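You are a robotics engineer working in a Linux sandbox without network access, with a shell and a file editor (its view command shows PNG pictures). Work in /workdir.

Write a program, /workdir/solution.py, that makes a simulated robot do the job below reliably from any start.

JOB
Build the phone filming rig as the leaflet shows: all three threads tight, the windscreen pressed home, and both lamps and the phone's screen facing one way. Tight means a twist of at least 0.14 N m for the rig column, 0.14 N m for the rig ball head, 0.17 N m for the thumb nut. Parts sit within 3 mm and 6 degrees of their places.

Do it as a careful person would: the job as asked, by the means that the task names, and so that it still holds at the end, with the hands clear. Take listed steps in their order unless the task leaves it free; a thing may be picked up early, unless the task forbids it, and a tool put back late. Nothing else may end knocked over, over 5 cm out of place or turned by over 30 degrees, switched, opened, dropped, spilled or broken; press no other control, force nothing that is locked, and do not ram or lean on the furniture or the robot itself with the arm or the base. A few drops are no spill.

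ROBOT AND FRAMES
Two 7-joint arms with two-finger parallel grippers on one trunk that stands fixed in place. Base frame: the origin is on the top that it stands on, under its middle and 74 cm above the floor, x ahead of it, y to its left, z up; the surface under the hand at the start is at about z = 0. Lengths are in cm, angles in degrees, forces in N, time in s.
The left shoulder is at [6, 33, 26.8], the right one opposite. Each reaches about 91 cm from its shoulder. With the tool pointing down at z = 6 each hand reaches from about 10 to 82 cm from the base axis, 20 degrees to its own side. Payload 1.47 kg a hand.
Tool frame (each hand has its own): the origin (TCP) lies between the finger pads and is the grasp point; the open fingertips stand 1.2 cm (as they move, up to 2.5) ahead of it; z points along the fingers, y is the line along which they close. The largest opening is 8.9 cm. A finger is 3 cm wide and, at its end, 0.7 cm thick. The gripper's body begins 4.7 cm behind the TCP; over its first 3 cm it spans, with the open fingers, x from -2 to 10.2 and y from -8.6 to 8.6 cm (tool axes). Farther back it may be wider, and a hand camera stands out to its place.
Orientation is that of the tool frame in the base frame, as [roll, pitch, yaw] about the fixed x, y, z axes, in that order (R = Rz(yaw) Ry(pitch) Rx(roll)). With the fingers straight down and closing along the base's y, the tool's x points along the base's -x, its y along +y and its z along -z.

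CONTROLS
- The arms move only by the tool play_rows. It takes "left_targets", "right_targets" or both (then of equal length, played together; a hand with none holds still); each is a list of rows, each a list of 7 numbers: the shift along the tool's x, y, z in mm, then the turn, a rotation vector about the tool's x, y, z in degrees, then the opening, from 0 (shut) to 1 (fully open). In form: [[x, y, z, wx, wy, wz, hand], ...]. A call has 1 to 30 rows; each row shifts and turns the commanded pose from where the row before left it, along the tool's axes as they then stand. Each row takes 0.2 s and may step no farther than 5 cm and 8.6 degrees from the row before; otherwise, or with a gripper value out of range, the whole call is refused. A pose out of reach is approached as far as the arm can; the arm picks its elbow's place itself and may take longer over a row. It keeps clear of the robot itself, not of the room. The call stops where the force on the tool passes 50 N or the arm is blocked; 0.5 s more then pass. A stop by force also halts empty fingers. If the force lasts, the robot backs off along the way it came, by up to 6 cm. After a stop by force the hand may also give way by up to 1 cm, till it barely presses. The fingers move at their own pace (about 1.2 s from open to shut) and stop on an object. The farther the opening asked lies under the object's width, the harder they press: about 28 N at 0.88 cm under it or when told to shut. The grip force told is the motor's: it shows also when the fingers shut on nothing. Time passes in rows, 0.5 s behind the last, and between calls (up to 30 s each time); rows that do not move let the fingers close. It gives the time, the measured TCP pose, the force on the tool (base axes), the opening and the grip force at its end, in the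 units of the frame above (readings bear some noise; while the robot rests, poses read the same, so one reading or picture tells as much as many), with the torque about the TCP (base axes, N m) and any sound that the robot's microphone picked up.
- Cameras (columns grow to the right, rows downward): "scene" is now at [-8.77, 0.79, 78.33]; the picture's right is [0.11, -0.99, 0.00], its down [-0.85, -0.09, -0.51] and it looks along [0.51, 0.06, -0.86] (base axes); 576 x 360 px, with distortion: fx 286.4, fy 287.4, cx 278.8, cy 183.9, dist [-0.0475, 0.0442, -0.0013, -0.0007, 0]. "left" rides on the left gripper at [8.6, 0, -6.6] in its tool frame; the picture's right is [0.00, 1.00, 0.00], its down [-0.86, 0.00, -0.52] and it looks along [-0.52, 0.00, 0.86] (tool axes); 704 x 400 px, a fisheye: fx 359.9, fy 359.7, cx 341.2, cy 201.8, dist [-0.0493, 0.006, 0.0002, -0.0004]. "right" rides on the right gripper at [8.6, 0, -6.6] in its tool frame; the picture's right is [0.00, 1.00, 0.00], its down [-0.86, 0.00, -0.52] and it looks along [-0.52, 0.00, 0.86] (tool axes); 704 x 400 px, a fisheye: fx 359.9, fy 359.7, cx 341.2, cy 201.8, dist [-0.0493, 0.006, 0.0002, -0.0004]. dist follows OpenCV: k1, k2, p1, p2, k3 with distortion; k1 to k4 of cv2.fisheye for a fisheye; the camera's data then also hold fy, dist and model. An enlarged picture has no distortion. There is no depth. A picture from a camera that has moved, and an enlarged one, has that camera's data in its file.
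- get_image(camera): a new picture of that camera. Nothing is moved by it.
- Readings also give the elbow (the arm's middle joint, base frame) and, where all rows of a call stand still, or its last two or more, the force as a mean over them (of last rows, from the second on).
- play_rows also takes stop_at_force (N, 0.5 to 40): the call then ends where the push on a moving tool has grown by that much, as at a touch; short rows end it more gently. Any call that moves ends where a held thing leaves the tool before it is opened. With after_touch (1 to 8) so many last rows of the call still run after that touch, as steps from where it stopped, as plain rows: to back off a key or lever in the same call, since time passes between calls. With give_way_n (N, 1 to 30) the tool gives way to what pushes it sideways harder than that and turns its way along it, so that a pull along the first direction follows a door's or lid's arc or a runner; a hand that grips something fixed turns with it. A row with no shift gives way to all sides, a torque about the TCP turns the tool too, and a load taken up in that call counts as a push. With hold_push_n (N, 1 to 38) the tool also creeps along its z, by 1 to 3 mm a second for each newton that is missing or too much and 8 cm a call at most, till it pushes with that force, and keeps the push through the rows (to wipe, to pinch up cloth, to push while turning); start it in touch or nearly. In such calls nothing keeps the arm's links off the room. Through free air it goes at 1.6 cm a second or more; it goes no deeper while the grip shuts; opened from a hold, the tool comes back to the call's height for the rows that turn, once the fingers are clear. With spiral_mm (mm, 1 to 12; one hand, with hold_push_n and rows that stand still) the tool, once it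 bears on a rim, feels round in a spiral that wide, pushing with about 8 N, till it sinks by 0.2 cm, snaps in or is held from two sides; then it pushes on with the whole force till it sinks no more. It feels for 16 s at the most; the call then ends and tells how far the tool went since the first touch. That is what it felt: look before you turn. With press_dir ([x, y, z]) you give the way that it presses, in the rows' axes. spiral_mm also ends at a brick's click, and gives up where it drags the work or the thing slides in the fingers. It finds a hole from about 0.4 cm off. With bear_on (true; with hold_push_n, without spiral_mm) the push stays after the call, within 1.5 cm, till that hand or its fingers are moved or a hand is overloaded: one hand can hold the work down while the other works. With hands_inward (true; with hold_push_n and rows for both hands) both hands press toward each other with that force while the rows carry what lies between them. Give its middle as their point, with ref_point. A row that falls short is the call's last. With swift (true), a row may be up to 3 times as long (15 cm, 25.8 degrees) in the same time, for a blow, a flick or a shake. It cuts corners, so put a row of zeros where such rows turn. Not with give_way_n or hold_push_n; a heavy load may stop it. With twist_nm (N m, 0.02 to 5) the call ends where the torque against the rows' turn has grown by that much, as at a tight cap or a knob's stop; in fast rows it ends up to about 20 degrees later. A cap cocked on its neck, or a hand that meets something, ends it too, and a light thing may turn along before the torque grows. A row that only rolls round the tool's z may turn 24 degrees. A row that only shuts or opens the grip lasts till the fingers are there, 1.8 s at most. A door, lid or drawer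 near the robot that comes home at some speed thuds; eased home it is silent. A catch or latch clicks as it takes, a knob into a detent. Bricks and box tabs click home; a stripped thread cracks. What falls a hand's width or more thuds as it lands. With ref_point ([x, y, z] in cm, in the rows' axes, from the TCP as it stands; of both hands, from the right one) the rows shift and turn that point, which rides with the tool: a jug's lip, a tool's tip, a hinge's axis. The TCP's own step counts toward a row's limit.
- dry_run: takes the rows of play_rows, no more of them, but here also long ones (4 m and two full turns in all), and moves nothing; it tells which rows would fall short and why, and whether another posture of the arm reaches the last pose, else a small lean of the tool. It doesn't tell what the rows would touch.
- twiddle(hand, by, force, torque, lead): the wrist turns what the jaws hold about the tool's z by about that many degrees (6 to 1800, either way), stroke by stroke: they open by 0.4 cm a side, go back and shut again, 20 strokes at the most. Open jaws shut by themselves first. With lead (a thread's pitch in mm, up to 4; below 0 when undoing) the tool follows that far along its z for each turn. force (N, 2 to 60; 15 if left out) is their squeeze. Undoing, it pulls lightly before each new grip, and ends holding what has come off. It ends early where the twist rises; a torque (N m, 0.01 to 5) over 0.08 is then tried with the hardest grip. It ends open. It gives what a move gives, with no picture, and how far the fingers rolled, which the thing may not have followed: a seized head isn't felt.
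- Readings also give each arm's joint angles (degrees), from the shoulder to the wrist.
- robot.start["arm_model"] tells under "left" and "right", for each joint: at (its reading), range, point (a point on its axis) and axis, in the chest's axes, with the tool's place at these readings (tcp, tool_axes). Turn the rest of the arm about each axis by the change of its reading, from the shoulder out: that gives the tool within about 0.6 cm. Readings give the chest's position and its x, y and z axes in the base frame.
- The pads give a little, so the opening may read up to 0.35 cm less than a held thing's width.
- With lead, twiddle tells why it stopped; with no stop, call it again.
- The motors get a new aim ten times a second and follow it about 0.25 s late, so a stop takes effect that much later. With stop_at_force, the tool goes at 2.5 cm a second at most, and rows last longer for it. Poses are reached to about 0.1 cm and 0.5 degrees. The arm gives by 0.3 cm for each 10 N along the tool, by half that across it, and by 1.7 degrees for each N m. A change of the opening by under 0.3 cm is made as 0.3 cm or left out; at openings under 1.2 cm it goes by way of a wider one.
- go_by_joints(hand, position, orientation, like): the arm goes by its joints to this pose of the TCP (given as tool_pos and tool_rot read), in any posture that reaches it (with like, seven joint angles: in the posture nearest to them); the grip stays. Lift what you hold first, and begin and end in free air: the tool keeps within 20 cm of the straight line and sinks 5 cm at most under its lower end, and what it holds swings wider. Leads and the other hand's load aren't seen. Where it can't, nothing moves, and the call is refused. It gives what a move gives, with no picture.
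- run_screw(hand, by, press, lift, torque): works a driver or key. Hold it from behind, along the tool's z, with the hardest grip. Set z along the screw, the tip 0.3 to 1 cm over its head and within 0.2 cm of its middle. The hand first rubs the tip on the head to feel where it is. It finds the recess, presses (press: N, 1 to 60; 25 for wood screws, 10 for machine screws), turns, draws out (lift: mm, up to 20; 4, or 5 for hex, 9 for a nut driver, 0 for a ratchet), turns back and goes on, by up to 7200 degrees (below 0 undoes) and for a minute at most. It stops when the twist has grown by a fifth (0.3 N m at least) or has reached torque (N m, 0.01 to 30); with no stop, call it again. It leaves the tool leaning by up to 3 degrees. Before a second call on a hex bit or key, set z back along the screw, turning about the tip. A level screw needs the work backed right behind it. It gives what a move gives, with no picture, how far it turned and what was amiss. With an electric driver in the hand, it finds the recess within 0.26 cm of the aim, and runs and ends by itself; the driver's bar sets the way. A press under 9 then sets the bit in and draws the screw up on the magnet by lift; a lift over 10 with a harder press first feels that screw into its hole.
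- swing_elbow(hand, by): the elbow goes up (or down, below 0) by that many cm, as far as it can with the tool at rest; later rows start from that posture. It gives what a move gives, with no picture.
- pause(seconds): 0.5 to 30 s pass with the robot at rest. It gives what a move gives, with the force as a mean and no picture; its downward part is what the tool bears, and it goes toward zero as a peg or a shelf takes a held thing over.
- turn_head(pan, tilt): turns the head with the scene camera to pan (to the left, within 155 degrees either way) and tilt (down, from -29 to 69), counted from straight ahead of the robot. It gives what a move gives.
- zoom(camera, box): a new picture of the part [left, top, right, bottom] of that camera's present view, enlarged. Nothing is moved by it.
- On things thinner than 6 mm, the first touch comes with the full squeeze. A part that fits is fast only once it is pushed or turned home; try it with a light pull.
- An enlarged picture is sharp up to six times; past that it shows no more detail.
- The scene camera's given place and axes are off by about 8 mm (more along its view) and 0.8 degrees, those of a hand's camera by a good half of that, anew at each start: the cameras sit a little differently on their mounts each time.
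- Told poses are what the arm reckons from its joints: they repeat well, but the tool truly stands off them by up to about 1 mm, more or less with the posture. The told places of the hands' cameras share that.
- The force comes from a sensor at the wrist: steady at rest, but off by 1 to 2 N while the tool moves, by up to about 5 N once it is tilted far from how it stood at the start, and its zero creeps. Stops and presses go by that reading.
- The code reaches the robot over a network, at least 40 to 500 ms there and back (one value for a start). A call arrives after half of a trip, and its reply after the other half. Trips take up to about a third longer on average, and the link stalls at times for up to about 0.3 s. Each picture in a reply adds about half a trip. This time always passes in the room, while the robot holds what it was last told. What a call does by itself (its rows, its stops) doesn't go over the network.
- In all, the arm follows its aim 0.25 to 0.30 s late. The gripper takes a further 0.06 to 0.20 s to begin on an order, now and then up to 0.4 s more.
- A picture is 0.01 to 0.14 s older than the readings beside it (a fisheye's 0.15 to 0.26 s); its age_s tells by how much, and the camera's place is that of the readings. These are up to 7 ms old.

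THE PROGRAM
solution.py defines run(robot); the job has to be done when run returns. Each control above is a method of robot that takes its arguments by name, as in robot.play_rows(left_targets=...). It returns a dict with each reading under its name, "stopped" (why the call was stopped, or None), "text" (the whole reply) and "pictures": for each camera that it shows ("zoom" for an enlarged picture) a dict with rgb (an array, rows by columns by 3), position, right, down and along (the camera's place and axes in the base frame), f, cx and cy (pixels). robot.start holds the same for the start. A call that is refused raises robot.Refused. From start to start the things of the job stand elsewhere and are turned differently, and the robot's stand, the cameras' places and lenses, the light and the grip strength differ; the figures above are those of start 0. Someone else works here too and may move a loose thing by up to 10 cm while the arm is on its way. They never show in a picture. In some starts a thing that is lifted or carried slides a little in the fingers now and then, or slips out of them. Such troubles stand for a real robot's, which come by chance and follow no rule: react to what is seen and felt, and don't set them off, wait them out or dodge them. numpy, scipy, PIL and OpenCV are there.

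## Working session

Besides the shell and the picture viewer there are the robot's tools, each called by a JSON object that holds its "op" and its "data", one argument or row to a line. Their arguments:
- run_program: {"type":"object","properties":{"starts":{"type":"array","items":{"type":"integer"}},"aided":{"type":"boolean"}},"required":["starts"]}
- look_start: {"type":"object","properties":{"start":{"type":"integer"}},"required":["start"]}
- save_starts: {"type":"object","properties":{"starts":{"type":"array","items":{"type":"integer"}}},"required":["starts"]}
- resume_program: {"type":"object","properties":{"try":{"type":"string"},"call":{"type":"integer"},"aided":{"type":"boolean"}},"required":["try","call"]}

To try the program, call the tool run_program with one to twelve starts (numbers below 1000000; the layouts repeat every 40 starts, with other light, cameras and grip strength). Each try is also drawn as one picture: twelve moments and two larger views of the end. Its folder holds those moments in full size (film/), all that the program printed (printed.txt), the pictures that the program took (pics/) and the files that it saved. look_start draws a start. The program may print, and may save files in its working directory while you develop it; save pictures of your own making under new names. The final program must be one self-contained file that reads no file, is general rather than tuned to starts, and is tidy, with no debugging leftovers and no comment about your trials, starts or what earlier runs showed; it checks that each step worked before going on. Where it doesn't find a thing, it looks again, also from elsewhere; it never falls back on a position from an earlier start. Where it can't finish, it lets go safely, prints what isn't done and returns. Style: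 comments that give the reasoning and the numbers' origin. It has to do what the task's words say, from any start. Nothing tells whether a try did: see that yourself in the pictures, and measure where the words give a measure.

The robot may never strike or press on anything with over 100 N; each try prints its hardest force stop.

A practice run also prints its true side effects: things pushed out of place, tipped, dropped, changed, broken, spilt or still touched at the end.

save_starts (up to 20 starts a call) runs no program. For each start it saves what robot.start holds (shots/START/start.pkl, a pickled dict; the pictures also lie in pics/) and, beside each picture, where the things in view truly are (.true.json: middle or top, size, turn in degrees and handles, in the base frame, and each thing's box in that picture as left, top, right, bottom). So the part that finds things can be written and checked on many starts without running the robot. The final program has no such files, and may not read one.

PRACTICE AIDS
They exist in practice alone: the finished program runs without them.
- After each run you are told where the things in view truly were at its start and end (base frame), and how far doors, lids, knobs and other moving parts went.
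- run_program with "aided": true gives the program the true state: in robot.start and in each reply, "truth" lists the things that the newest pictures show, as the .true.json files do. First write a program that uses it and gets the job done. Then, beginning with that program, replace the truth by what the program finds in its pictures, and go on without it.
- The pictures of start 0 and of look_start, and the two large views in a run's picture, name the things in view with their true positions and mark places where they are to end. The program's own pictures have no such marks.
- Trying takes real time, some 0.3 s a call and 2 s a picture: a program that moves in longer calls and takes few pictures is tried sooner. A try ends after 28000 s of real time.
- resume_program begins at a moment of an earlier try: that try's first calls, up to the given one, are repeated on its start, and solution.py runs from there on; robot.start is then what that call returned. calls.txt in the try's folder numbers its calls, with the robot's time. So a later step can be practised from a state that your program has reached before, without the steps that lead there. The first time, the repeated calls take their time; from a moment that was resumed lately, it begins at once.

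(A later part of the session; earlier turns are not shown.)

```bash
cd /workdir && cat src/45_grips.py
```

```text
# ---------------------------------------------------------------- where to grip, and with which hand

class Grip:
    """A way to hold a part: the tool's pose in the part's frame, and the part's width there, or its range."""

    def __init__(self, T, width, cost, by_edges=False):
        self.T, self.cost, self.by_edges = T, cost, by_edges
        self.least, self.width = np.min(width), np.max(width)
        self.open = min(self.width + (1.2 if self.width < 1 else 1.8), FULL_WIDTH)  # on the way there and back

    def holds(self, width):
        """Whether jaws that shut to this width have the part.  The pads give by up to 0.35 cm."""
        return self.least - min(0.45, self.least / 2) < width < self.width + 0.5


# Where the jaws can close on a part: a point that the pads are to cover, the axis of closing, the
# width there, how far the fingertips may reach past the point, and a cost for the poorer ones.
# Those that cost MAKESHIFT or more are only for getting a part out of an awkward spot.
# The foam squashes to about half, and the ball head's knob may or may not come between the jaws.
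MAKESHIFT = 3
HANDLES = {
    "column": [((0, 0, 4.6), "y", 2.4, 1.2, 0), ((0, 0, 2), "y", 2.4, 1.2, 3), ((0, 0, 3.35), "z", 6.7, 0.9, 4)],
    "ball head": [((0, 0, 5.75), "y", 3.95, 1.5, 0), ((0, 0, 1.9), "y", (3.5, 4.7), 1.2, 4), ((0, 0, 3.08), "z", 6.15, -0.5, 3)],
    "bar": [((x, 0, z), "y", 2.8, z - 0.3, abs(x) / 2 + 3 * (z - 0.8)) for x in (0, -3.5, 3.5) for z in (0.8, 1.3)],
    "nut": [((0, 0, 1.45), "y", 2.4, 0.8, 0), ((0, 0, 1.0), "y", 2.4, 0.3, 3)],
    "lamp": [((0, 0.1, 5.2), "x", 5.8, 1.0, 0), ((0, -0.1, 5.2), "y", (2.2, 2.8), 1.0, 0.5)],
    "cradle": [((0, 0.69, 5.8), "y", 0.42, 1.0, 0), ((0, 0.1, 5.2), "x", 8.1, 1.0, 3)],
    "microphone": [((0, 0, 6.0), "y", 1.9, 1.2, 0)],
    "windscreen": [((0, 0, 2.6), "y", (1.5, 3.4), 1.0, 0), ((0, 0, 2.35), "z", (2, 4.7), 1.0, 4)],
    "phone": [((0, 0, 13.0), "y", 0.86, 1.2, 0)],
    "filter": [((0, 0, 5.6), "y", 0.3, 0.6, 0)],
}
# A flat part that has fallen is taken by its side edges, with the pads' lowest corners: at which
# height of the part, its width there, and the tool's tilts.  An upright tool would cover more than a filter's tab.
EDGES = {"phone": [(8.5, 7.2, (0, 25, 35, 45, 55))], "cradle": [(5.0, 8.1, (25, 35, 45, 55))],
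         "filter": [(5.9, 2.2, (25, 35, 45, 55)), (2.6, 5.1, (0, 25))]}
ROUND = ("column", "ball head", "nut", "windscreen")
# The turns about its z axis after which a part is the same again.
SPINS = {**{kind: range(0, 360, 30) for kind in ROUND}, "microphone": (0, 90, 180, 270), "bar": (0, 180),
         "filter": (0, 180), "lamp": (0,), "cradle": (0,), "phone": (0,)}


class Part(Body):
    def __init__(self, name):
        self.name, self.kind = name, "filter" if "filter" in name else name.rstrip(" 12")
        super().__init__(SHAPES[name.rstrip(" 12")], np.eye(4))
        self.spins = [turn("z", a) for a in SPINS.get(self.kind, (0,))]
        self.rests = [T for T in rests(self.shape, self.spins) if name not in RACK or max(abs(T[2, 1]), T[2, 2]) > 0.9]
        self.lost = True  # whether it has to be looked for
        self.askew = False  # whether it may lie on top of something, or lean on it
        self.on = None  # the part of the rig that carries it
        self.failed = []  # the moves that did not work out
        self.mistaken = []  # the poses at which a close look did not find it

    def stack(self):
        """The parts from the bottom up to this one."""
        return (self.on.stack() if self.on else []) + [self]

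    @property
    def fitted(self):
        return self.stack()[0].kind == "base"


def from_above(point, closing):
    """The tool at a point with this line of closing, and pointing down as well as it then can."""
    down = unit(closing * closing[2] - UP)
    return pose(point, np.column_stack([np.cross(closing, down), closing, down]))


def grips_for(part):
    """The grips that a part offers as it lies: jaws about level, and the tool at most 65 degrees from vertical."""
    grips, spins, T = [], part.spins, part.T
    if part.kind in ROUND and abs(T[2, 2]) < 0.97:
        spins = [turn("z", heading(T[2, :2]))]  # it lies or leans: the one spin that makes its y axis level
    for (point, axis, width, depth, cost), spin in itertools.product(HANDLES[part.kind], spins):
        for sign in (1, -1) if len(spins) == 1 else (1,):
            closing, widest = sign * (T @ spin)[:3, "xyz".index(axis)], np.max(width)
            for tilt in (0, -25, 25, -35, 35, -45, 45, -55, 55, -65, 65) if abs(closing[2]) < 0.6 else ():
                tool = from_above(apply(T @ spin, point), closing) @ turn("y", tilt) @ shift(z=depth - fingertip(widest))
                # The fingers stay 1.5 mm off the table, as long as enough of the pads still covers the point.
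                back = max(0.15 - box_floor(tool, gripper_boxes(widest)[:2]).min(), 0) / -tool[2, 2]
                if back < max(depth, 0) + 0.1:
                    grips.append(Grip(inv(T) @ tool @ shift(z=-back), width, cost + 4 * closing[2] ** 2))
    for z, width, tilts in EDGES.get(part.kind, ()) if lean(T) > 20 and abs(T[2, 0]) < 0.6 else ():
        for sign, tilt in itertools.product((1, -1), sorted({*tilts, *(-t for t in tilts)})):
            tool = from_above(apply(T, (0, 0, z)) + 0.1 * UP, sign * T[:3, 0]) @ turn("y", tilt)
            grips.append(Grip(inv(T) @ tool @ shift(1.5 * np.sign(tilt), 0, -fingertip(width)), width, MAKESHIFT, True))
    # A long part may be in the way of the gripper's body or camera.
    return [g for g in grips if box_distance(apply(inv(g.T), part.shape.cloud()[::4]), gripper_boxes(g.width)[8:]).min() > 0.8]


def presses_on(part):
    """Where the shut fingers can press on the middle of a part's top, as grips of no width."""
    over = apply(part.T, part.shape.centroid) + 10 * UP
    (depth,), _ = part.shape.cast(apply(inv(part.T), over), -part.T[None, 2, :3])
    tools = [shift(*(over - depth * UP)) @ turn("z", yaw) @ DOWN @ turn("y", tilt) @ shift(1.5 * np.sign(tilt), 0, -fingertip(0))
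             for yaw in range(0, 360, 30) for tilt in (0, -30, 30, -45, 45, -60, 60) if np.isfinite(depth)]
    return [Grip(inv(part.T) @ tool, 0, 0) for tool in tools]


def retreat(part, grip):
    """How far the tool has to back along its z axis till the open fingers are clear of the part."""
    c = apply(inv(grip.T), part.shape.cloud())
    between = (abs(c[:, 0]) < 2.2) & (abs(c[:, 1]) < grip.open / 2 + 2)
    return max(fingertip(grip.open) - c[between, 2].min(initial=9) + 1, 3)


class Move:
    """A plan: one hand takes a part by a grip and brings it to a goal."""

    def __init__(self, part, hand, grip, goal, cost, q):
        self.part, self.hand, self.grip, self.cost = part, hand, grip, cost
        self.start, self.goal, self.q = part.T, goal, q  # q: the arm's postures at these two

    def way_cost(self, room):
        """What the straight ways at both ends add to the cost: back along the tool, and upward with the part."""
        cost, arm = 0, self.hand.arm
        for T, q, rise in zip((self.start, self.goal), self.q, (3, 6.5)):
            tool = T @ self.grip.T
            poses = np.array([tool, tool @ shift(z=-retreat(self.part, self.grip) - 1), shift(z=rise) @ tool])
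            postures, arrived = arm.descend(poses, np.tile(q, (3, 1)), 12)
            gap = min(room.arm_gap(*stance, self.grip.open) for stance in zip(postures, poses))
            if not arrived.all() or gap < 1 or room.hand_gap(poses[1], self.grip.open) < 0.5:
                return np.inf
            cost += max(arm.strain(postures).max() - arm.strain(q), 0) + 2 * max(1 - gap / 5, 0) ** 2
        return cost


def stances(hand, room, poses, grips):
    """What it costs a hand to hold a part at each pose by the grip beside it, and the arm's postures."""
    cost, q = np.full(len(grips), np.inf), np.zeros((len(grips), 7))
    for i, (T, grip) in enumerate(zip(poses, grips)):
        tool = T @ grip.T
        if tool[2, 2] > -0.4 or box_floor(tool, gripper_boxes(grip.width)[:4]).min() < 0.1:
            continue
        wide, narrow = room.hand_gap(tool, grip.open), room.hand_gap(tool, grip.width)
        if wide > 0.15 and narrow > 0.15:
            gap = min(wide, room.hand_gap(tool @ shift(z=-3), grip.open), room.hand_gap(tool @ shift(z=-7), grip.open))
            if gap > 0.15:
                cost[i] = 2 * max(1 - gap / 2.5, 0) ** 2
    good = np.nonzero(np.isfinite(cost))[0]
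    if len(good):
        q[good], strain = hand.arm.solve([poses[i] @ grips[i].T for i in good])
        cost[good] += strain
    return cost, q


def plan_move(job, part, goals, upright_tool=False, offer=grips_for):
    """The easiest move that brings the part to one of the goals, which differ only in yaw; or None."""
    grips = [g for g in offer(part) if (goals[0] @ g.T)[2, 2] < (-0.995 if upright_tool else -0.4)
             and not (upright_tool and g.cost >= MAKESHIFT)]
    options = []
    for hand in job.hands:
        room = hand.room(without=[part], planning=True)
        take, q_take = stances(hand, room, [part.T] * len(grips), grips)
        for i, grip in enumerate(grips):  # what has failed is tried again only when little else is left
            take[i] += grip.cost + sum(1 + 2 * (apart(m.grip.T, grip.T)[1] < 20) for m in part.failed
                                       if m.hand is hand and apart(m.start, part.T)[0] < 1.5)
        best = [i for i in np.argsort(take)[:max(8, 72 // len(goals))] if np.isfinite(take[i])]
        # Where the fingers would meet the table first, the part is let go up to 7 mm above it.
        pairs = [(i, shift(z=np.clip(0.15 - box_floor(goal @ grips[i].T, gripper_boxes(grips[i].width)[:4]).min(), 0, 0.7)) @ goal)
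                 for i, goal in itertools.product(best, goals)]
        give, q_give = stances(hand, room, [T for _, T in pairs], [grips[i] for i, _ in pairs])
        for (i, goal), cost, q in zip(pairs, give, q_give):
            tilts = (part.T @ grips[i].T)[2, 2] + (goal @ grips[i].T)[2, 2] + 2
            total = take[i] + cost + 2 * tilts + 0.1 * abs(q - q_take[i]).max() + 6 * (goal - goals[0])[2, 3]
            if np.isfinite(total):
                options.append((Move(part, hand, grips[i], goal, total, (q_take[i], q)), room))
    best, least = None, np.inf
    for move, room in sorted(options, key=lambda o: o[0].cost)[:60]:
        if move.cost < least - 0.1:
            move.cost += move.way_cost(room)
            if move.cost < least:
                best, least = move, move.cost
    return best
```

```bash
cd /workdir && cat src/60_handle.py
```

```text
# ---------------------------------------------------------------- taking, carrying and letting go

def corners(*bodies):
    return np.concatenate([apply(b.T, b.shape.all_corners) for b in bodies])


def measure(job, parts, views, sigma):
    """Fits parts that rest together.  `sigma`: along the table, upward, in lean and in yaw."""
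    along, up, tilt, yaw = sigma
    body = joined(parts) if len(parts) > 1 else parts[0]
    others = [b for b in job.bodies() if b not in parts and all(b is not hand.held for hand in job.hands)]
    fit = Fit(views, body, others, pose(body.middle()), [along, along, up, tilt, tilt, yaw])
    note("measure", parts[-1].name, len(views), fit, fit.newest)
    return fit


def locate(job, parts, views, sigma, least):
    """Corrects the pose of these parts and of all that they carry, if the newest view bears it out."""
    fit = measure(job, parts, views, sigma)
    if fit.newest < least:
        parts[-1].mistaken.append(parts[-1].T)
        raise Trouble(f"the {parts[-1].name} isn't where it was", parts[-1].middle())
    move_along([p for p in job.parts.values() if parts[0] in p.stack()], fit.T @ inv(parts[0].T))
    return fit.quality


def look_from_the_side(hand, part, tool):
    """A view of a part from over a pose of the tool, with the wrist rolled aside; in a list, empty if there is none."""
    roll = -hand.arm.roll_sense * np.sign(hand.arm.solve([tool], hand.q)[0][0, 6] or 1)  # toward the middle of its range
    poses = [tool @ shift(z=-extra) @ turn("z", a * roll) for a in (110, -110, 70, -70, 0) for extra in (4, 9)]
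    return [hand.look(corners(part), 2)] if hand.go_to_first(poses) else []


def check_way_round(job, hand, part, views):
    """Some parts have much the same outline end for end or back to front, so the colours have to agree as well."""
    chart = Chart([Sighting(view, hand.table_colour, POST) for view in views], [b for b in job.bodies() if b is not part])
    poses = [part.T, part.reversed()]
    if part.kind == "phone":  # only the lenses on its back tell which end is its top
        poses[1:] = [part.flipped(axis) for axis in ("zy" if apply(inv(part.T), views[0].eye)[1] > 3 else "z")]
    (present, _), *others = (chart.confirm(part.shape, T) for T in poses)
    score, T = max(others, key=lambda found: found[0] or 0)
    note("way round", present, [s for s, _ in others])
    if score and score > (present or 1) + 0.04:
        part.T = T
        raise Trouble(f"the {part.name} is the other way round")


def feel_for_support(hand, grip):
    """Sets the fingertips so that, once shut, they end half a mm over what a flat part lies on."""
    advance = (fingertip(grip.width) - fingertip(grip.open)) * -hand.T[2, 2]
    hand.slide(shift(z=-advance - 0.8) @ hand.T, 0.04, stop_at_force=3)
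    note("support", box_floor(hand.T, gripper_boxes(grip.open)[:2]), hand.rest())
    hand.go(shift(z=advance + 0.05) @ hand.T, 0.2)


def take(job, move):
    """Grips a part and lifts it.  One picture can't tell depth well, so it is first seen from two sides."""
    part, hand, grip = move.part, move.hand, move.grip
    job.other(hand).park()
    hand.set_width(grip.open)
    before = grip.T @ shift(z=-retreat(part, grip))
    views = look_from_the_side(hand, part, part.T @ before)
    doubt = 4 if part.askew else 1  # the table tells a part's height and lean better than a picture does
    roughly, finely = (0.6, 0.1 * doubt, doubt, part.yaw_for(0.4)), (0.2, 0.15, 0.5 * doubt, part.yaw_for(0.1))
    if views:
        locate(job, [part], views, roughly, 0.55)
    hand.travel(part.T @ before, move.q[0])
    views.append(hand.look(corners(part), 1.5))
    seen = locate(job, [part], views, finely if len(views) > 1 else roughly, 0.6)
    if part.kind == "phone" and part.failed or seen < 0.9 and (len(part.spins) == 1 or lean(part.T) > 45):
        check_way_round(job, hand, part, views)
    hand.go(part.T @ before)
    if not hand.approach(part.T @ grip.T, 0.5, 5):
        raise Trouble(f"the fingers met something at the {part.name}", part.middle())
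    if grip.by_edges:
        feel_for_support(hand, grip)
    hand.set_width(0)
    note("width", hand.width, hand.reading("grip_force"), hand.force)
    if not grip.holds(hand.width):
        hand.set_width(grip.open)
        raise Trouble(f"the fingers missed the {part.name}", part.middle())
    hand.held, hand.grip, hand.origin = part, grip, part.T
    hand.hold, hand.depth_error = inv(hand.T) @ part.T, None
    check_hold(job, hand)
    if not hand.slide(shift(z=3) @ hand.T, 0.4, stop_at_force=12):  # the heaviest part weighs 2.2 N
        raise Trouble(f"the {part.name} is caught on something", part.middle())


def check_hold(job, hand):
    """Measures how the part sits in the fingers, in which it may have slid or tipped.

    The first picture is taken while the part's place is still known from two sides.  What that
    picture gets wrong in depth is taken out of the later ones.
    """
    part = hand.held
    view = hand.look(corners(part), 1.5)
    body = Body(part.shape, part.T)
    if part.kind == "windscreen":  # the foam is squashed between the jaws
        squash = inv(hand.hold) @ np.diag([1, min(hand.width / hand.grip.width, 1), 1, 1]) @ hand.hold
        body.shape = Shape(*[(colour, apply(squash, c)) for colour, c in zip(part.shape.colours, part.shape.corners)])
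    pads, others = hand.T @ shift(z=fingertip(hand.width) - 1), [b for b in job.bodies() if b is not part]
    fit = Fit([view], body, others, pads, [0.2, 0.15, 0.25, 0.7, 1.5, 1.0])
    if fit.quality < 0.85:
        loose = Fit([view], body, others, pads, [0.5, 0.1, 0.6, 0.7, 8, 1.0])
        fit = loose if loose.quality > fit.quality + 0.05 else fit
    note("hold", part.name, fit, hand.depth_error, hand.width)
    if fit.quality < 0.5:  # nothing is learnt, and the sense of touch has to do
        return
    sight = unit(part.middle() - view.eye)
    if hand.depth_error is None:
        hand.depth_error = (apply(fit.T, part.shape.middle) - part.middle()) @ sight
    part.T = shift(*(-hand.depth_error * sight)) @ fit.T
    hand.hold = inv(hand.T) @ part.T


def open_hand(hand):
    hand.held = None
    hand.set_width(hand.grip.open)


def draw_back(hand, part):
    hand.go(hand.T @ shift(z=-retreat(part, hand.grip) - 1), 1.0)


def check_rest(job, hand, part):
    """Checks that a part that has been let go is at its pose, to 3 mm and 4 degrees."""
    def is_off(fit):
        return (fit.quality < 0.55 or np.linalg.norm(apply(fit.T, part.shape.middle) - part.middle()) > 0.3
                or apart(fit.T, part.T)[1] > 4)

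    views = [hand.look(corners(part), 2)]
    if is_off(measure(job, [part], views, (0.2, 0.2, 1, 2))):
        views += look_from_the_side(hand, part, hand.T)
        fit = measure(job, [part], views, (0.4, 0.4, 4, 4))
        if is_off(fit):
            part.T, part.lost = fit.T, fit.quality < 0.55
            raise Trouble(f"the {part.name} doesn't sit as it should", part.middle())


def put_down(job, hand, goal, posture):
    """Sets the held part on the table, or back where it was."""
    part = hand.held
    hand.travel(shift(z=5) @ goal @ inv(hand.hold), posture)
    check_hold(job, hand)
    tool = goal @ inv(hand.hold)
    if hand.approach(shift(z=0.6) @ tool, 0.5, 5):
        hand.slide(shift(z=-0.5) @ tool, 0.05, stop_at_force=2.5)
    elif goal is not hand.origin:
        raise Trouble("something is in the way on the table", goal[:3, 3])
    note("put down", (hand.T - tool)[:3, 3], hand.force)
    open_hand(hand)
    part.T = goal
    if goal is not hand.origin:
        part.T, part.askew = shift(z=-corners(part)[:, 2].min()) @ goal, False
    draw_back(hand, part)
    locate(job, [part], [hand.look(corners(part), 1.5)], (0.3, 0.1, 0.5, 3), 0.55)


def set_aside(job, hand):
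    """Lowers the held part, just as it hangs, on any free spot that the hand can reach.  It may topple there."""
    part = hand.held
    lowered = shift(*-part.middle()[:2], 4 - corners(part)[:, 2].min()) @ hand.T
    hand.go_to_first([spot @ turn("z", a) @ lowered for spot in free_spots(job, part) for a in range(0, 360, 60)] + [hand.T])
    hand.slide(shift(z=-corners(part)[:, 2].min() - 1) @ hand.T, 0.15, stop_at_force=4)
    open_hand(hand)
    draw_back(hand, part)
    part.mistaken.append(part.T)


def drag(job, move):
    """Presses on a part with the shut fingers and draws it along.  Rubber holds better than the table does."""
    part, hand = move.part, move.hand
    job.other(hand).park()
    hand.set_width(0)
    tool = shift(z=0.7) @ part.T @ move.grip.T
    hand.travel(tool @ shift(z=-3), move.q[0])
    if hand.approach(tool, 0.5, 5) and not hand.slide(shift(z=-1.4) @ tool, 0.04, stop_at_force=3):
        before = hand.T
        hand.go(shift(z=-0.1) @ hand.T)  # some 4 N more, by the arm's give
        note("drag", hand.rest(), (hand.T - tool)[2, 3] + 0.7)
        hand.slide(shift(*(move.goal - part.T)[:2, 3]) @ hand.T, 0.5, stop_at_force=12)
        note("dragged", hand.rest(), (hand.T - before)[:3, 3])
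        part.T = shift(*(hand.T - before)[:2, 3]) @ part.T
        hand.go(shift(z=0.8) @ hand.T)
    hand.go(hand.T @ shift(z=-4), 1.0)
    part.mistaken.append(part.T)
    look_again(job, part.middle())


def line_up(job, step, move):
    """Brings the held part over its seat, both being measured with the same camera; gives its goal."""
    hand, receiver = move.hand, job.parts[step.on]
    # The screwed stand is one piece, and its wide foot tells best where its axis is.
    receivers = receiver.stack() if receiver.kind in ROUND + ("base",) else [receiver]
    spin, above, views = inv(upright(place_of(job, step))) @ move.goal, shift(z=step.entry + 0.8), []
    spin = turn("z", heading(spin[:3, 0]))
    for side in (1, -1):  # the held part hides what is right under it
        tool = above @ place_of(job, step) @ spin @ inv(hand.hold)
        if hand.go_to_first([tool @ shift(-4, side * y, -z) for y in (7, 4) for z in (2, 5, 8, 11)]):
            views.append(hand.look(corners(*receivers), 1.5))
            views[-1].gripper = joined([views[-1].gripper, move.part])
    if not views:
        raise NoWay(f"the {receiver.name} can't be looked at")
    sigma = {"bar": (0.25, 0.15, 0.2, 2.5), "lamp": (0.25, 0.15, 0.4, 2), "cradle": (0.25, 0.15, 0.4, 2),
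             "microphone": (0.25, 0.15, 0.4, 2)}.get(receiver.kind, (0.3, 0.15, 0.02, 0.01))
    locate(job, receivers, views, sigma, 0.5)
    goal = place_of(job, step) @ spin
    hand.travel(shift(z=1) @ above @ goal @ inv(hand.hold), move.q[1])
    check_hold(job, hand)
    return goal
```

```bash
cd /workdir && cat src/70_job.py src/65_mount.py
```

```text
# ---------------------------------------------------------------- the job

# A step is given up after so many attempts, or when one and the same thing has gone wrong so often.
ATTEMPTS, SAME_TROUBLE = 14, 4


class Job:
    """The robot and all that is known of the table."""

    def __init__(self, robot):
        self.robot, self.readings = robot, robot.start
        self.parts = {name: Part(name) for name in ["base"] + [step.part for step in STEPS]}
        self.fixed = []  # the leaflet, the rack and the partition
        self.table = None  # which points of the grid are on the table
        self.floor = 0  # the height under which things may stand that are not known yet
        self.calibrated = False
        self.bar_yaw = 0
        self.snapped = False  # whether the microphone has heard a snap
        self.move = None  # the move that is under way
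        self.done = []
        self.hands = [Hand(self, side) for side in ("left", "right")]

    def call(self, name, **arguments):
        reply = getattr(self.robot, name)(**arguments)
        if "left_tool_pos" in reply:
            self.readings = reply
        self.snapped |= any(line.startswith("heard") and "snap" in line for line in reply["text"].splitlines())
        return reply

    def other(self, hand):
        return self.hands[hand is self.hands[0]]

    def bodies(self):
        return [part for part in self.parts.values() if not part.lost] + self.fixed


def prepare(job, step):
    """Stands parts on free spots till nothing keeps the step's part from being fitted."""
    for _ in range(4):
        job.move = plan_preparation(job, step)
        if not job.move:
            return
        note("SHIFT", job.move.part.name, job.move.hand.side, job.move.cost, job.move.goal[:2, 3])
        if job.move.grip.width:
            take(job, job.move)
            put_down(job, job.move.hand, job.move.goal, job.move.q[1])
        else:
            drag(job, job.move)


def fit_part(job, step):
    part = job.parts[step.part]
    if part.lost:
        raise Trouble(f"the {part.name} can't be found", job.parts["base"].middle())
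    # The bar will overhang some of the table, so what is in its way is moved before it goes on.
    for later in STEPS[len(job.done) + 1:] if part.kind == "bar" else []:
        prepare(job, later)
    prepare(job, step)
    job.move = plan_step(job, step) or (part.name not in THREADS and plan_step(job, step, upright_tool=False))
    if not job.move:
        raise Trouble(f"no hand can bring the {part.name} to its place", part.middle())
    hand = job.move.hand
    note("FIT", part.name, hand.side, job.move.cost, job.move.grip.width, np.degrees(job.move.q).round())
    take(job, job.move)
    goal = line_up(job, step, job.move)
    fasten = screw_on if part.name in THREADS else press_on if part.kind == "windscreen" else set_in
    fasten(job, step, hand, goal)
    part.T = place_of(job, step)
    if part.kind == "nut":
        find_bar_again(job, hand)
    check_rest(job, hand, part)
    part.on = job.parts[step.on]


def put_back(job, hand):
    part = hand.held
    if part.name in RACK and lean(hand.origin) < 10:
        depth = EMPTY_RACK.all_corners[:, 2].max() - hand.origin[2, 3]
        hand.travel(shift(z=depth + 2) @ hand.origin @ inv(hand.hold))
        check_hold(job, hand)
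        lower_in(job, hand, hand.origin, depth)
        open_hand(hand)
        part.T = hand.origin
        draw_back(hand, part)
    else:
        put_down(job, hand, hand.origin, job.move.q[0])


def free_hand(job, hand, first_try):
    """Puts back what the hand holds, and gets the fingers clear."""
    if hand.held:
        part = hand.held
        if not hand.slide(shift(z=3) @ hand.T, 0.4, stop_at_force=8):  # it is caught, so it won't fall
            open_hand(hand)
            draw_back(hand, part)
        elif first_try:
            put_back(job, hand)
        else:
            set_aside(job, hand)
            look_again(job, part.middle())
    elif hand.gap_at(hand.room(), hand.q) < 2:
        hand.set_width(hand.width + 1)
        hand.slide(hand.T @ shift(z=-7), 0.7, stop_at_force=10)


def recover(job, trouble):
    """Frees the hands and looks at what has changed."""
    if job.move:
        job.move.part.failed.append(job.move)
    for attempt in range(3):
        try:
            for hand in job.hands:
                free_hand(job, hand, attempt == 0)
            if trouble.where is not None:
                look_again(job, trouble.where)
            return
        except Trouble as more:
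            print(f"While recovering: {more}.")
            trouble.where = trouble.where if more.where is None else more.where


def carry_out(job, step):
    """Does one step, in several attempts if need be; whether it is done."""
    troubles = collections.Counter()
    while troubles.total() < ATTEMPTS and max(troubles.values(), default=0) < SAME_TROUBLE:
        try:
            fit_part(job, step)
            return True
        except Trouble as trouble:
            print(f"Fitting the {step.part}: {trouble}.")
            troubles[str(trouble)] += 1
            recover(job, trouble)
            # A thread that has caught can't be taken off again by a mere lift.
            if job.parts[step.part].fitted or any(hand.held for hand in job.hands):
                break
    return False


def let_go_safely(job):
    """Sets down whatever is still held, and draws the arms in."""
    for hand in job.hands:
        with contextlib.suppress(Trouble):
            if hand.held:
                set_aside(job, hand)
            hand.park()


def build(job):
    for step in STEPS[len(job.done):]:
        checkpoint(job, step.part)
        if not carry_out(job, step):
            return
        job.done.append(step.part)


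def run(robot):
    job = Job(robot)
    try:
        survey(job)
        choose_bar_yaw(job)
        build(job)
    except Exception as error:  # whatever it is, the hands still have to be freed
        print(f"Stopped: {error}.")
        note(__import__("traceback").format_exc())
    let_go_safely(job)
    left = [step.part for step in STEPS[len(job.done):]]
    print("Not done: " + ", ".join(left) + "." if left else "The rig is built.")


# ---------------------------------------------------------------- fitting parts to the rig

GIVE = np.array([0.015, 0.015, 0.04])  # cm for each newton: the arm's give, and along the tool the pads' too
# Where to try next when a part bears on a rim.  The chamfers catch it from about 1 mm off.
PECKS = [shift(), *[shift(*turn("z", a)[:2, 0] * r) for r, first in ((0.13, 90), (0.26, 45)) for a in first + np.array([0, 180, 90, 270])]]
# Pitch in mm, and the twist in N m that the job asks for.
THREADS = {"column": (1.5, 0.14), "ball head": (1.5, 0.14), "nut": (1.25, 0.17)}
EXTRA_TWIST = 0.06  # the wrist's reading is good to about 0.02 N m


def height_over(hand, goal):
    return (hand.T @ hand.hold)[2, 3] - goal[2, 3]


def touch_down(hand, goal, entry):
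    """Lowers the held part, giving way to the side; gives the height over the goal at which it came to bear."""
    free = hand.rest()

    def sink(to, step):
        drop = height_over(hand, goal) - to
        return drop <= 0 or hand.slide(shift(z=-drop) @ hand.T, step, stop_at_force=3)

    for _ in range(6):
        # The arm stops a quarter of a second late, so it creeps wherever a touch is likely.
        if sink(entry + 0.3, 0.2) and sink(entry - 0.5, 0.04) and sink(0.4, 0.12) and sink(-0.6, 0.04):
            break
        note("stop", height_over(hand, goal), hand.force - free)
        if height_over(hand, goal) < 0.45:
            break
        hand.go(shift(z=-0.12) @ hand.T)
        push = hand.rest() - free
        note("bears", height_over(hand, goal), push, hand.reading("wrist_torque"))
        if np.hypot(*push[:2]) > 0.7:
            hand.go(shift(*(push[:2] * GIVE[:2] + unit(push[:2]) * 0.02), 0.05) @ hand.T)
        elif push[2] > 2:
            break
    return height_over(hand, goal)


def pass_back_wall(hand, goal):
    """The cradle's back wall stands 8 mm higher than its sides.

    So the phone comes down in front of it, leans on it, and is guided by it into the slot.
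    """
    for y, z in ((-0.25, 5.2), (-0.25, 4.4), (0.2, 4.4), (0.2, 3.4), (0, 3.4)):
        if not hand.slide(goal @ shift(0, y, z) @ inv(hand.hold), 0.07, stop_at_force=3):
            return


def lower_in(job, hand, goal, entry, deep_enough=None):
    """Sinks the held part into its seat.  Where it bears too high, it is lifted and tried a little to the side.

    Heights are known to about 0.3 cm, and a part that is most of the way down a long slot slides home by itself.
    """
    deep_enough = deep_enough or max(0.4, entry / 5)
    for peck in PECKS:
        hand.go(shift(z=entry + 0.5) @ goal @ peck @ inv(hand.hold))
        if hand.held.kind == "phone" and goal[2, 3] > 10:  # on the rig, and not back in the rack
            pass_back_wall(hand, goal @ peck)
        height = touch_down(hand, goal, entry)
        note("down", hand.held.name, height)
        if -0.45 < height < deep_enough:
            return
        hand.go(shift(z=entry + 1 - height) @ hand.T, 0.5)
        check_hold(job, hand)
    raise Trouble(f"the {hand.held.name} doesn't go into its seat", goal[:3, 3])


def set_in(job, step, hand, goal):
    """For the bar, the feet on their pegs, the filters and the phone: all rest in place by their weight."""
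    part = hand.held
    if part.kind == "filter" and hand.grip.by_edges:
        lower_in(job, hand, goal, step.entry, LAST_SLIDE + 0.4)
        hand.go(shift(z=0.15) @ hand.T)
    else:
        lower_in(job, hand, goal, step.entry)
    open_hand(hand)
    part.T = goal
    draw_back(hand, part)


def press_on(job, step, hand, goal):
    """Slips the windscreen over the microphone and presses it home with the shut fingers, till it snaps."""
    part = hand.held
    job.snapped = False
    lower_in(job, hand, goal, step.entry, step.entry - 1)
    hand.slide(goal @ inv(hand.hold), 0.1, stop_at_force=8)
    note("pushed", height_over(hand, goal), hand.force, job.snapped)
    open_hand(hand)
    draw_back(hand, part)
    hand.set_width(0)
    tip = goal @ shift(z=part.shape.all_corners[:, 2].max() + fingertip(0))
    home = pose(tip[:3, 3], hand.T[:3, :3])
    hand.go(shift(z=part.T[2, 3] - goal[2, 3] + 0.8) @ home, 0.5)
    if hand.slide(shift(z=-0.7) @ home, 0.1, stop_at_force=3):
        raise Trouble("the windscreen isn't on the microphone", goal[:3, 3])
    for force in (10, 17, 24, 31, 38):  # such a fit takes up to 35 N
        hand.play(np.zeros((12, 6)), hold_push_n=force)
        note("pressed", force, hand.T[2, 3] - home[2, 3], hand.force, job.snapped)
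        if job.snapped:
            break
    hand.go(shift(z=4) @ home, 0.5)
    part.T = goal
    hand.set_width(hand.grip.open)


# -- threads

def wind_back(hand, to):
    """Rolls the tool till the wrist's last joint stands `to` degrees clockwise of its middle."""
    by = to - hand.arm.roll_sense * math.degrees(hand.q[6])
    n = int(abs(by) / 20) + 1
    hand.play([[0, 0, 0, 0, 0, by / n]] * n)


def turn_held(hand, degrees, **options):
    """Turns the held part clockwise about its own axis."""
    n = math.ceil(degrees / 7)
    axis = upright(hand.T @ hand.hold)
    row = pose_twist(inv(hand.T) @ axis @ turn("z", -degrees / n) @ inv(axis) @ hand.T) * ROW_UNITS
    hand.play([row] * n, **options)


def start_thread(job, hand, goal, entry):
    """Gives the held part most of a turn under a light push, and tries with a pull whether it has caught."""
    for peck in PECKS[:5]:
        wind_back(hand, -170)
        spin = turn("z", heading((inv(goal) @ hand.T @ hand.hold)[:3, 0]))
        tool = goal @ peck @ spin @ inv(hand.hold)
        hand.go(shift(z=entry + 0.4) @ tool, 0.5)
        free = hand.rest()
        if hand.slide(shift(z=entry - 0.7) @ tool, 0.04, stop_at_force=3):
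            break
        note("touch", height_over(hand, goal), hand.force - free)
        for _ in range(4):
            turn_held(hand, 80, hold_push_n=4)
            note("turn", height_over(hand, goal), hand.force - free, hand.reading("wrist_torque"), np.degrees(hand.q[6]))
        for _ in range(4):  # till the tool bears nothing, so that the part's axis is the thread's
            push = hand.rest() - free
            note("ease", push)
            if np.linalg.norm(push) < 1:
                break
            hand.go(shift(*push * GIVE) @ hand.T)
        hand.go(shift(z=0.3) @ hand.T, 0.1)
        pull = (free - hand.rest())[2]
        note("pull", pull)
        if pull > 2:
            hand.go(shift(z=-0.3) @ hand.T, 0.1)
            return
        hand.go(shift(z=1) @ hand.T, 0.5)
        check_hold(job, hand)
    raise Trouble(f"the {hand.held.name}'s thread doesn't catch", goal[:3, 3])


def tighten(hand, twist):
    """Turns in small steps with the hardest grip till the wrist feels this twist; gives the most that it felt.

    The jaws slip over the nut's lobes, so they may have to turn by a whole lobe, 45 degrees, to bite.
    """
    def felt():
        hand.rest()
        return hand.reading("wrist_torque")[2]

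    hand.set_width(hand.grip.width + 1)
    wind_back(hand, min(hand.arm.roll_sense * math.degrees(hand.q[6]) - 20, 90))
    zero, twists = (felt() + felt()) / 2, []
    hand.set_width(0)
    for _ in range(20):
        hand.play([[0, 0, 0, 0, 0, 3]])
        twists.append(felt() - zero)
        if min(twists[-2:]) > twist - 0.02 and twists[-1] >= twist:
            break
    note("twists", np.array(twists), hand.width, hand.reading("grip_force"), hand.force)
    return max(twists)


def screw_on(job, step, hand, goal):
    part = hand.held
    pitch, asked = THREADS[part.name]
    start_thread(job, hand, goal, step.entry)
    part.on, axis = job.parts[step.on], hand.T @ hand.hold
    open_hand(hand)
    hand.go(shift(*axis[:3, 3]) @ shift(z=hand.grip.T[2, 3]) @ turn("z", heading(hand.T[:3, 0])) @ DOWN, 0.3)
    wind_back(hand, -90)
    part.T = goal
    for _ in range(4):  # four to five turns bring it home, and a call makes about three
        reply = hand.command("twiddle", hand=hand.side, by=1800, force=15, lead=pitch, torque=asked + 0.04)
        hand.opening = hand.width / FULL_WIDTH
        note("twiddle", reply["text"].split("\n")[-3:], hand.T[2, 3] - goal[2, 3] - hand.grip.T[2, 3])
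        if reply["stopped"]:
            break
    twist = 0
    for _ in range(3):
        if twist < asked + EXTRA_TWIST / 2:
            twist = tighten(hand, asked + EXTRA_TWIST)
    open_hand(hand)
    draw_back(hand, part)
    if twist < asked:
        raise Trouble(f"the {part.name} doesn't get tight")


def find_bar_again(job, hand):
    """The bar turns along clockwise as the nut gets tight."""
    bar = job.parts["bar"]
    views, before = [hand.look(corners(job.parts["nut"]), 6)], bar.T
    for yaw in range(-8, -180, -14):
        bar.T = before @ turn("z", yaw)
        with contextlib.suppress(Trouble):
            locate(job, [bar], views, (0.1, 0.1, 0.1, 6), 0.7)
            return
    bar.T = before
```

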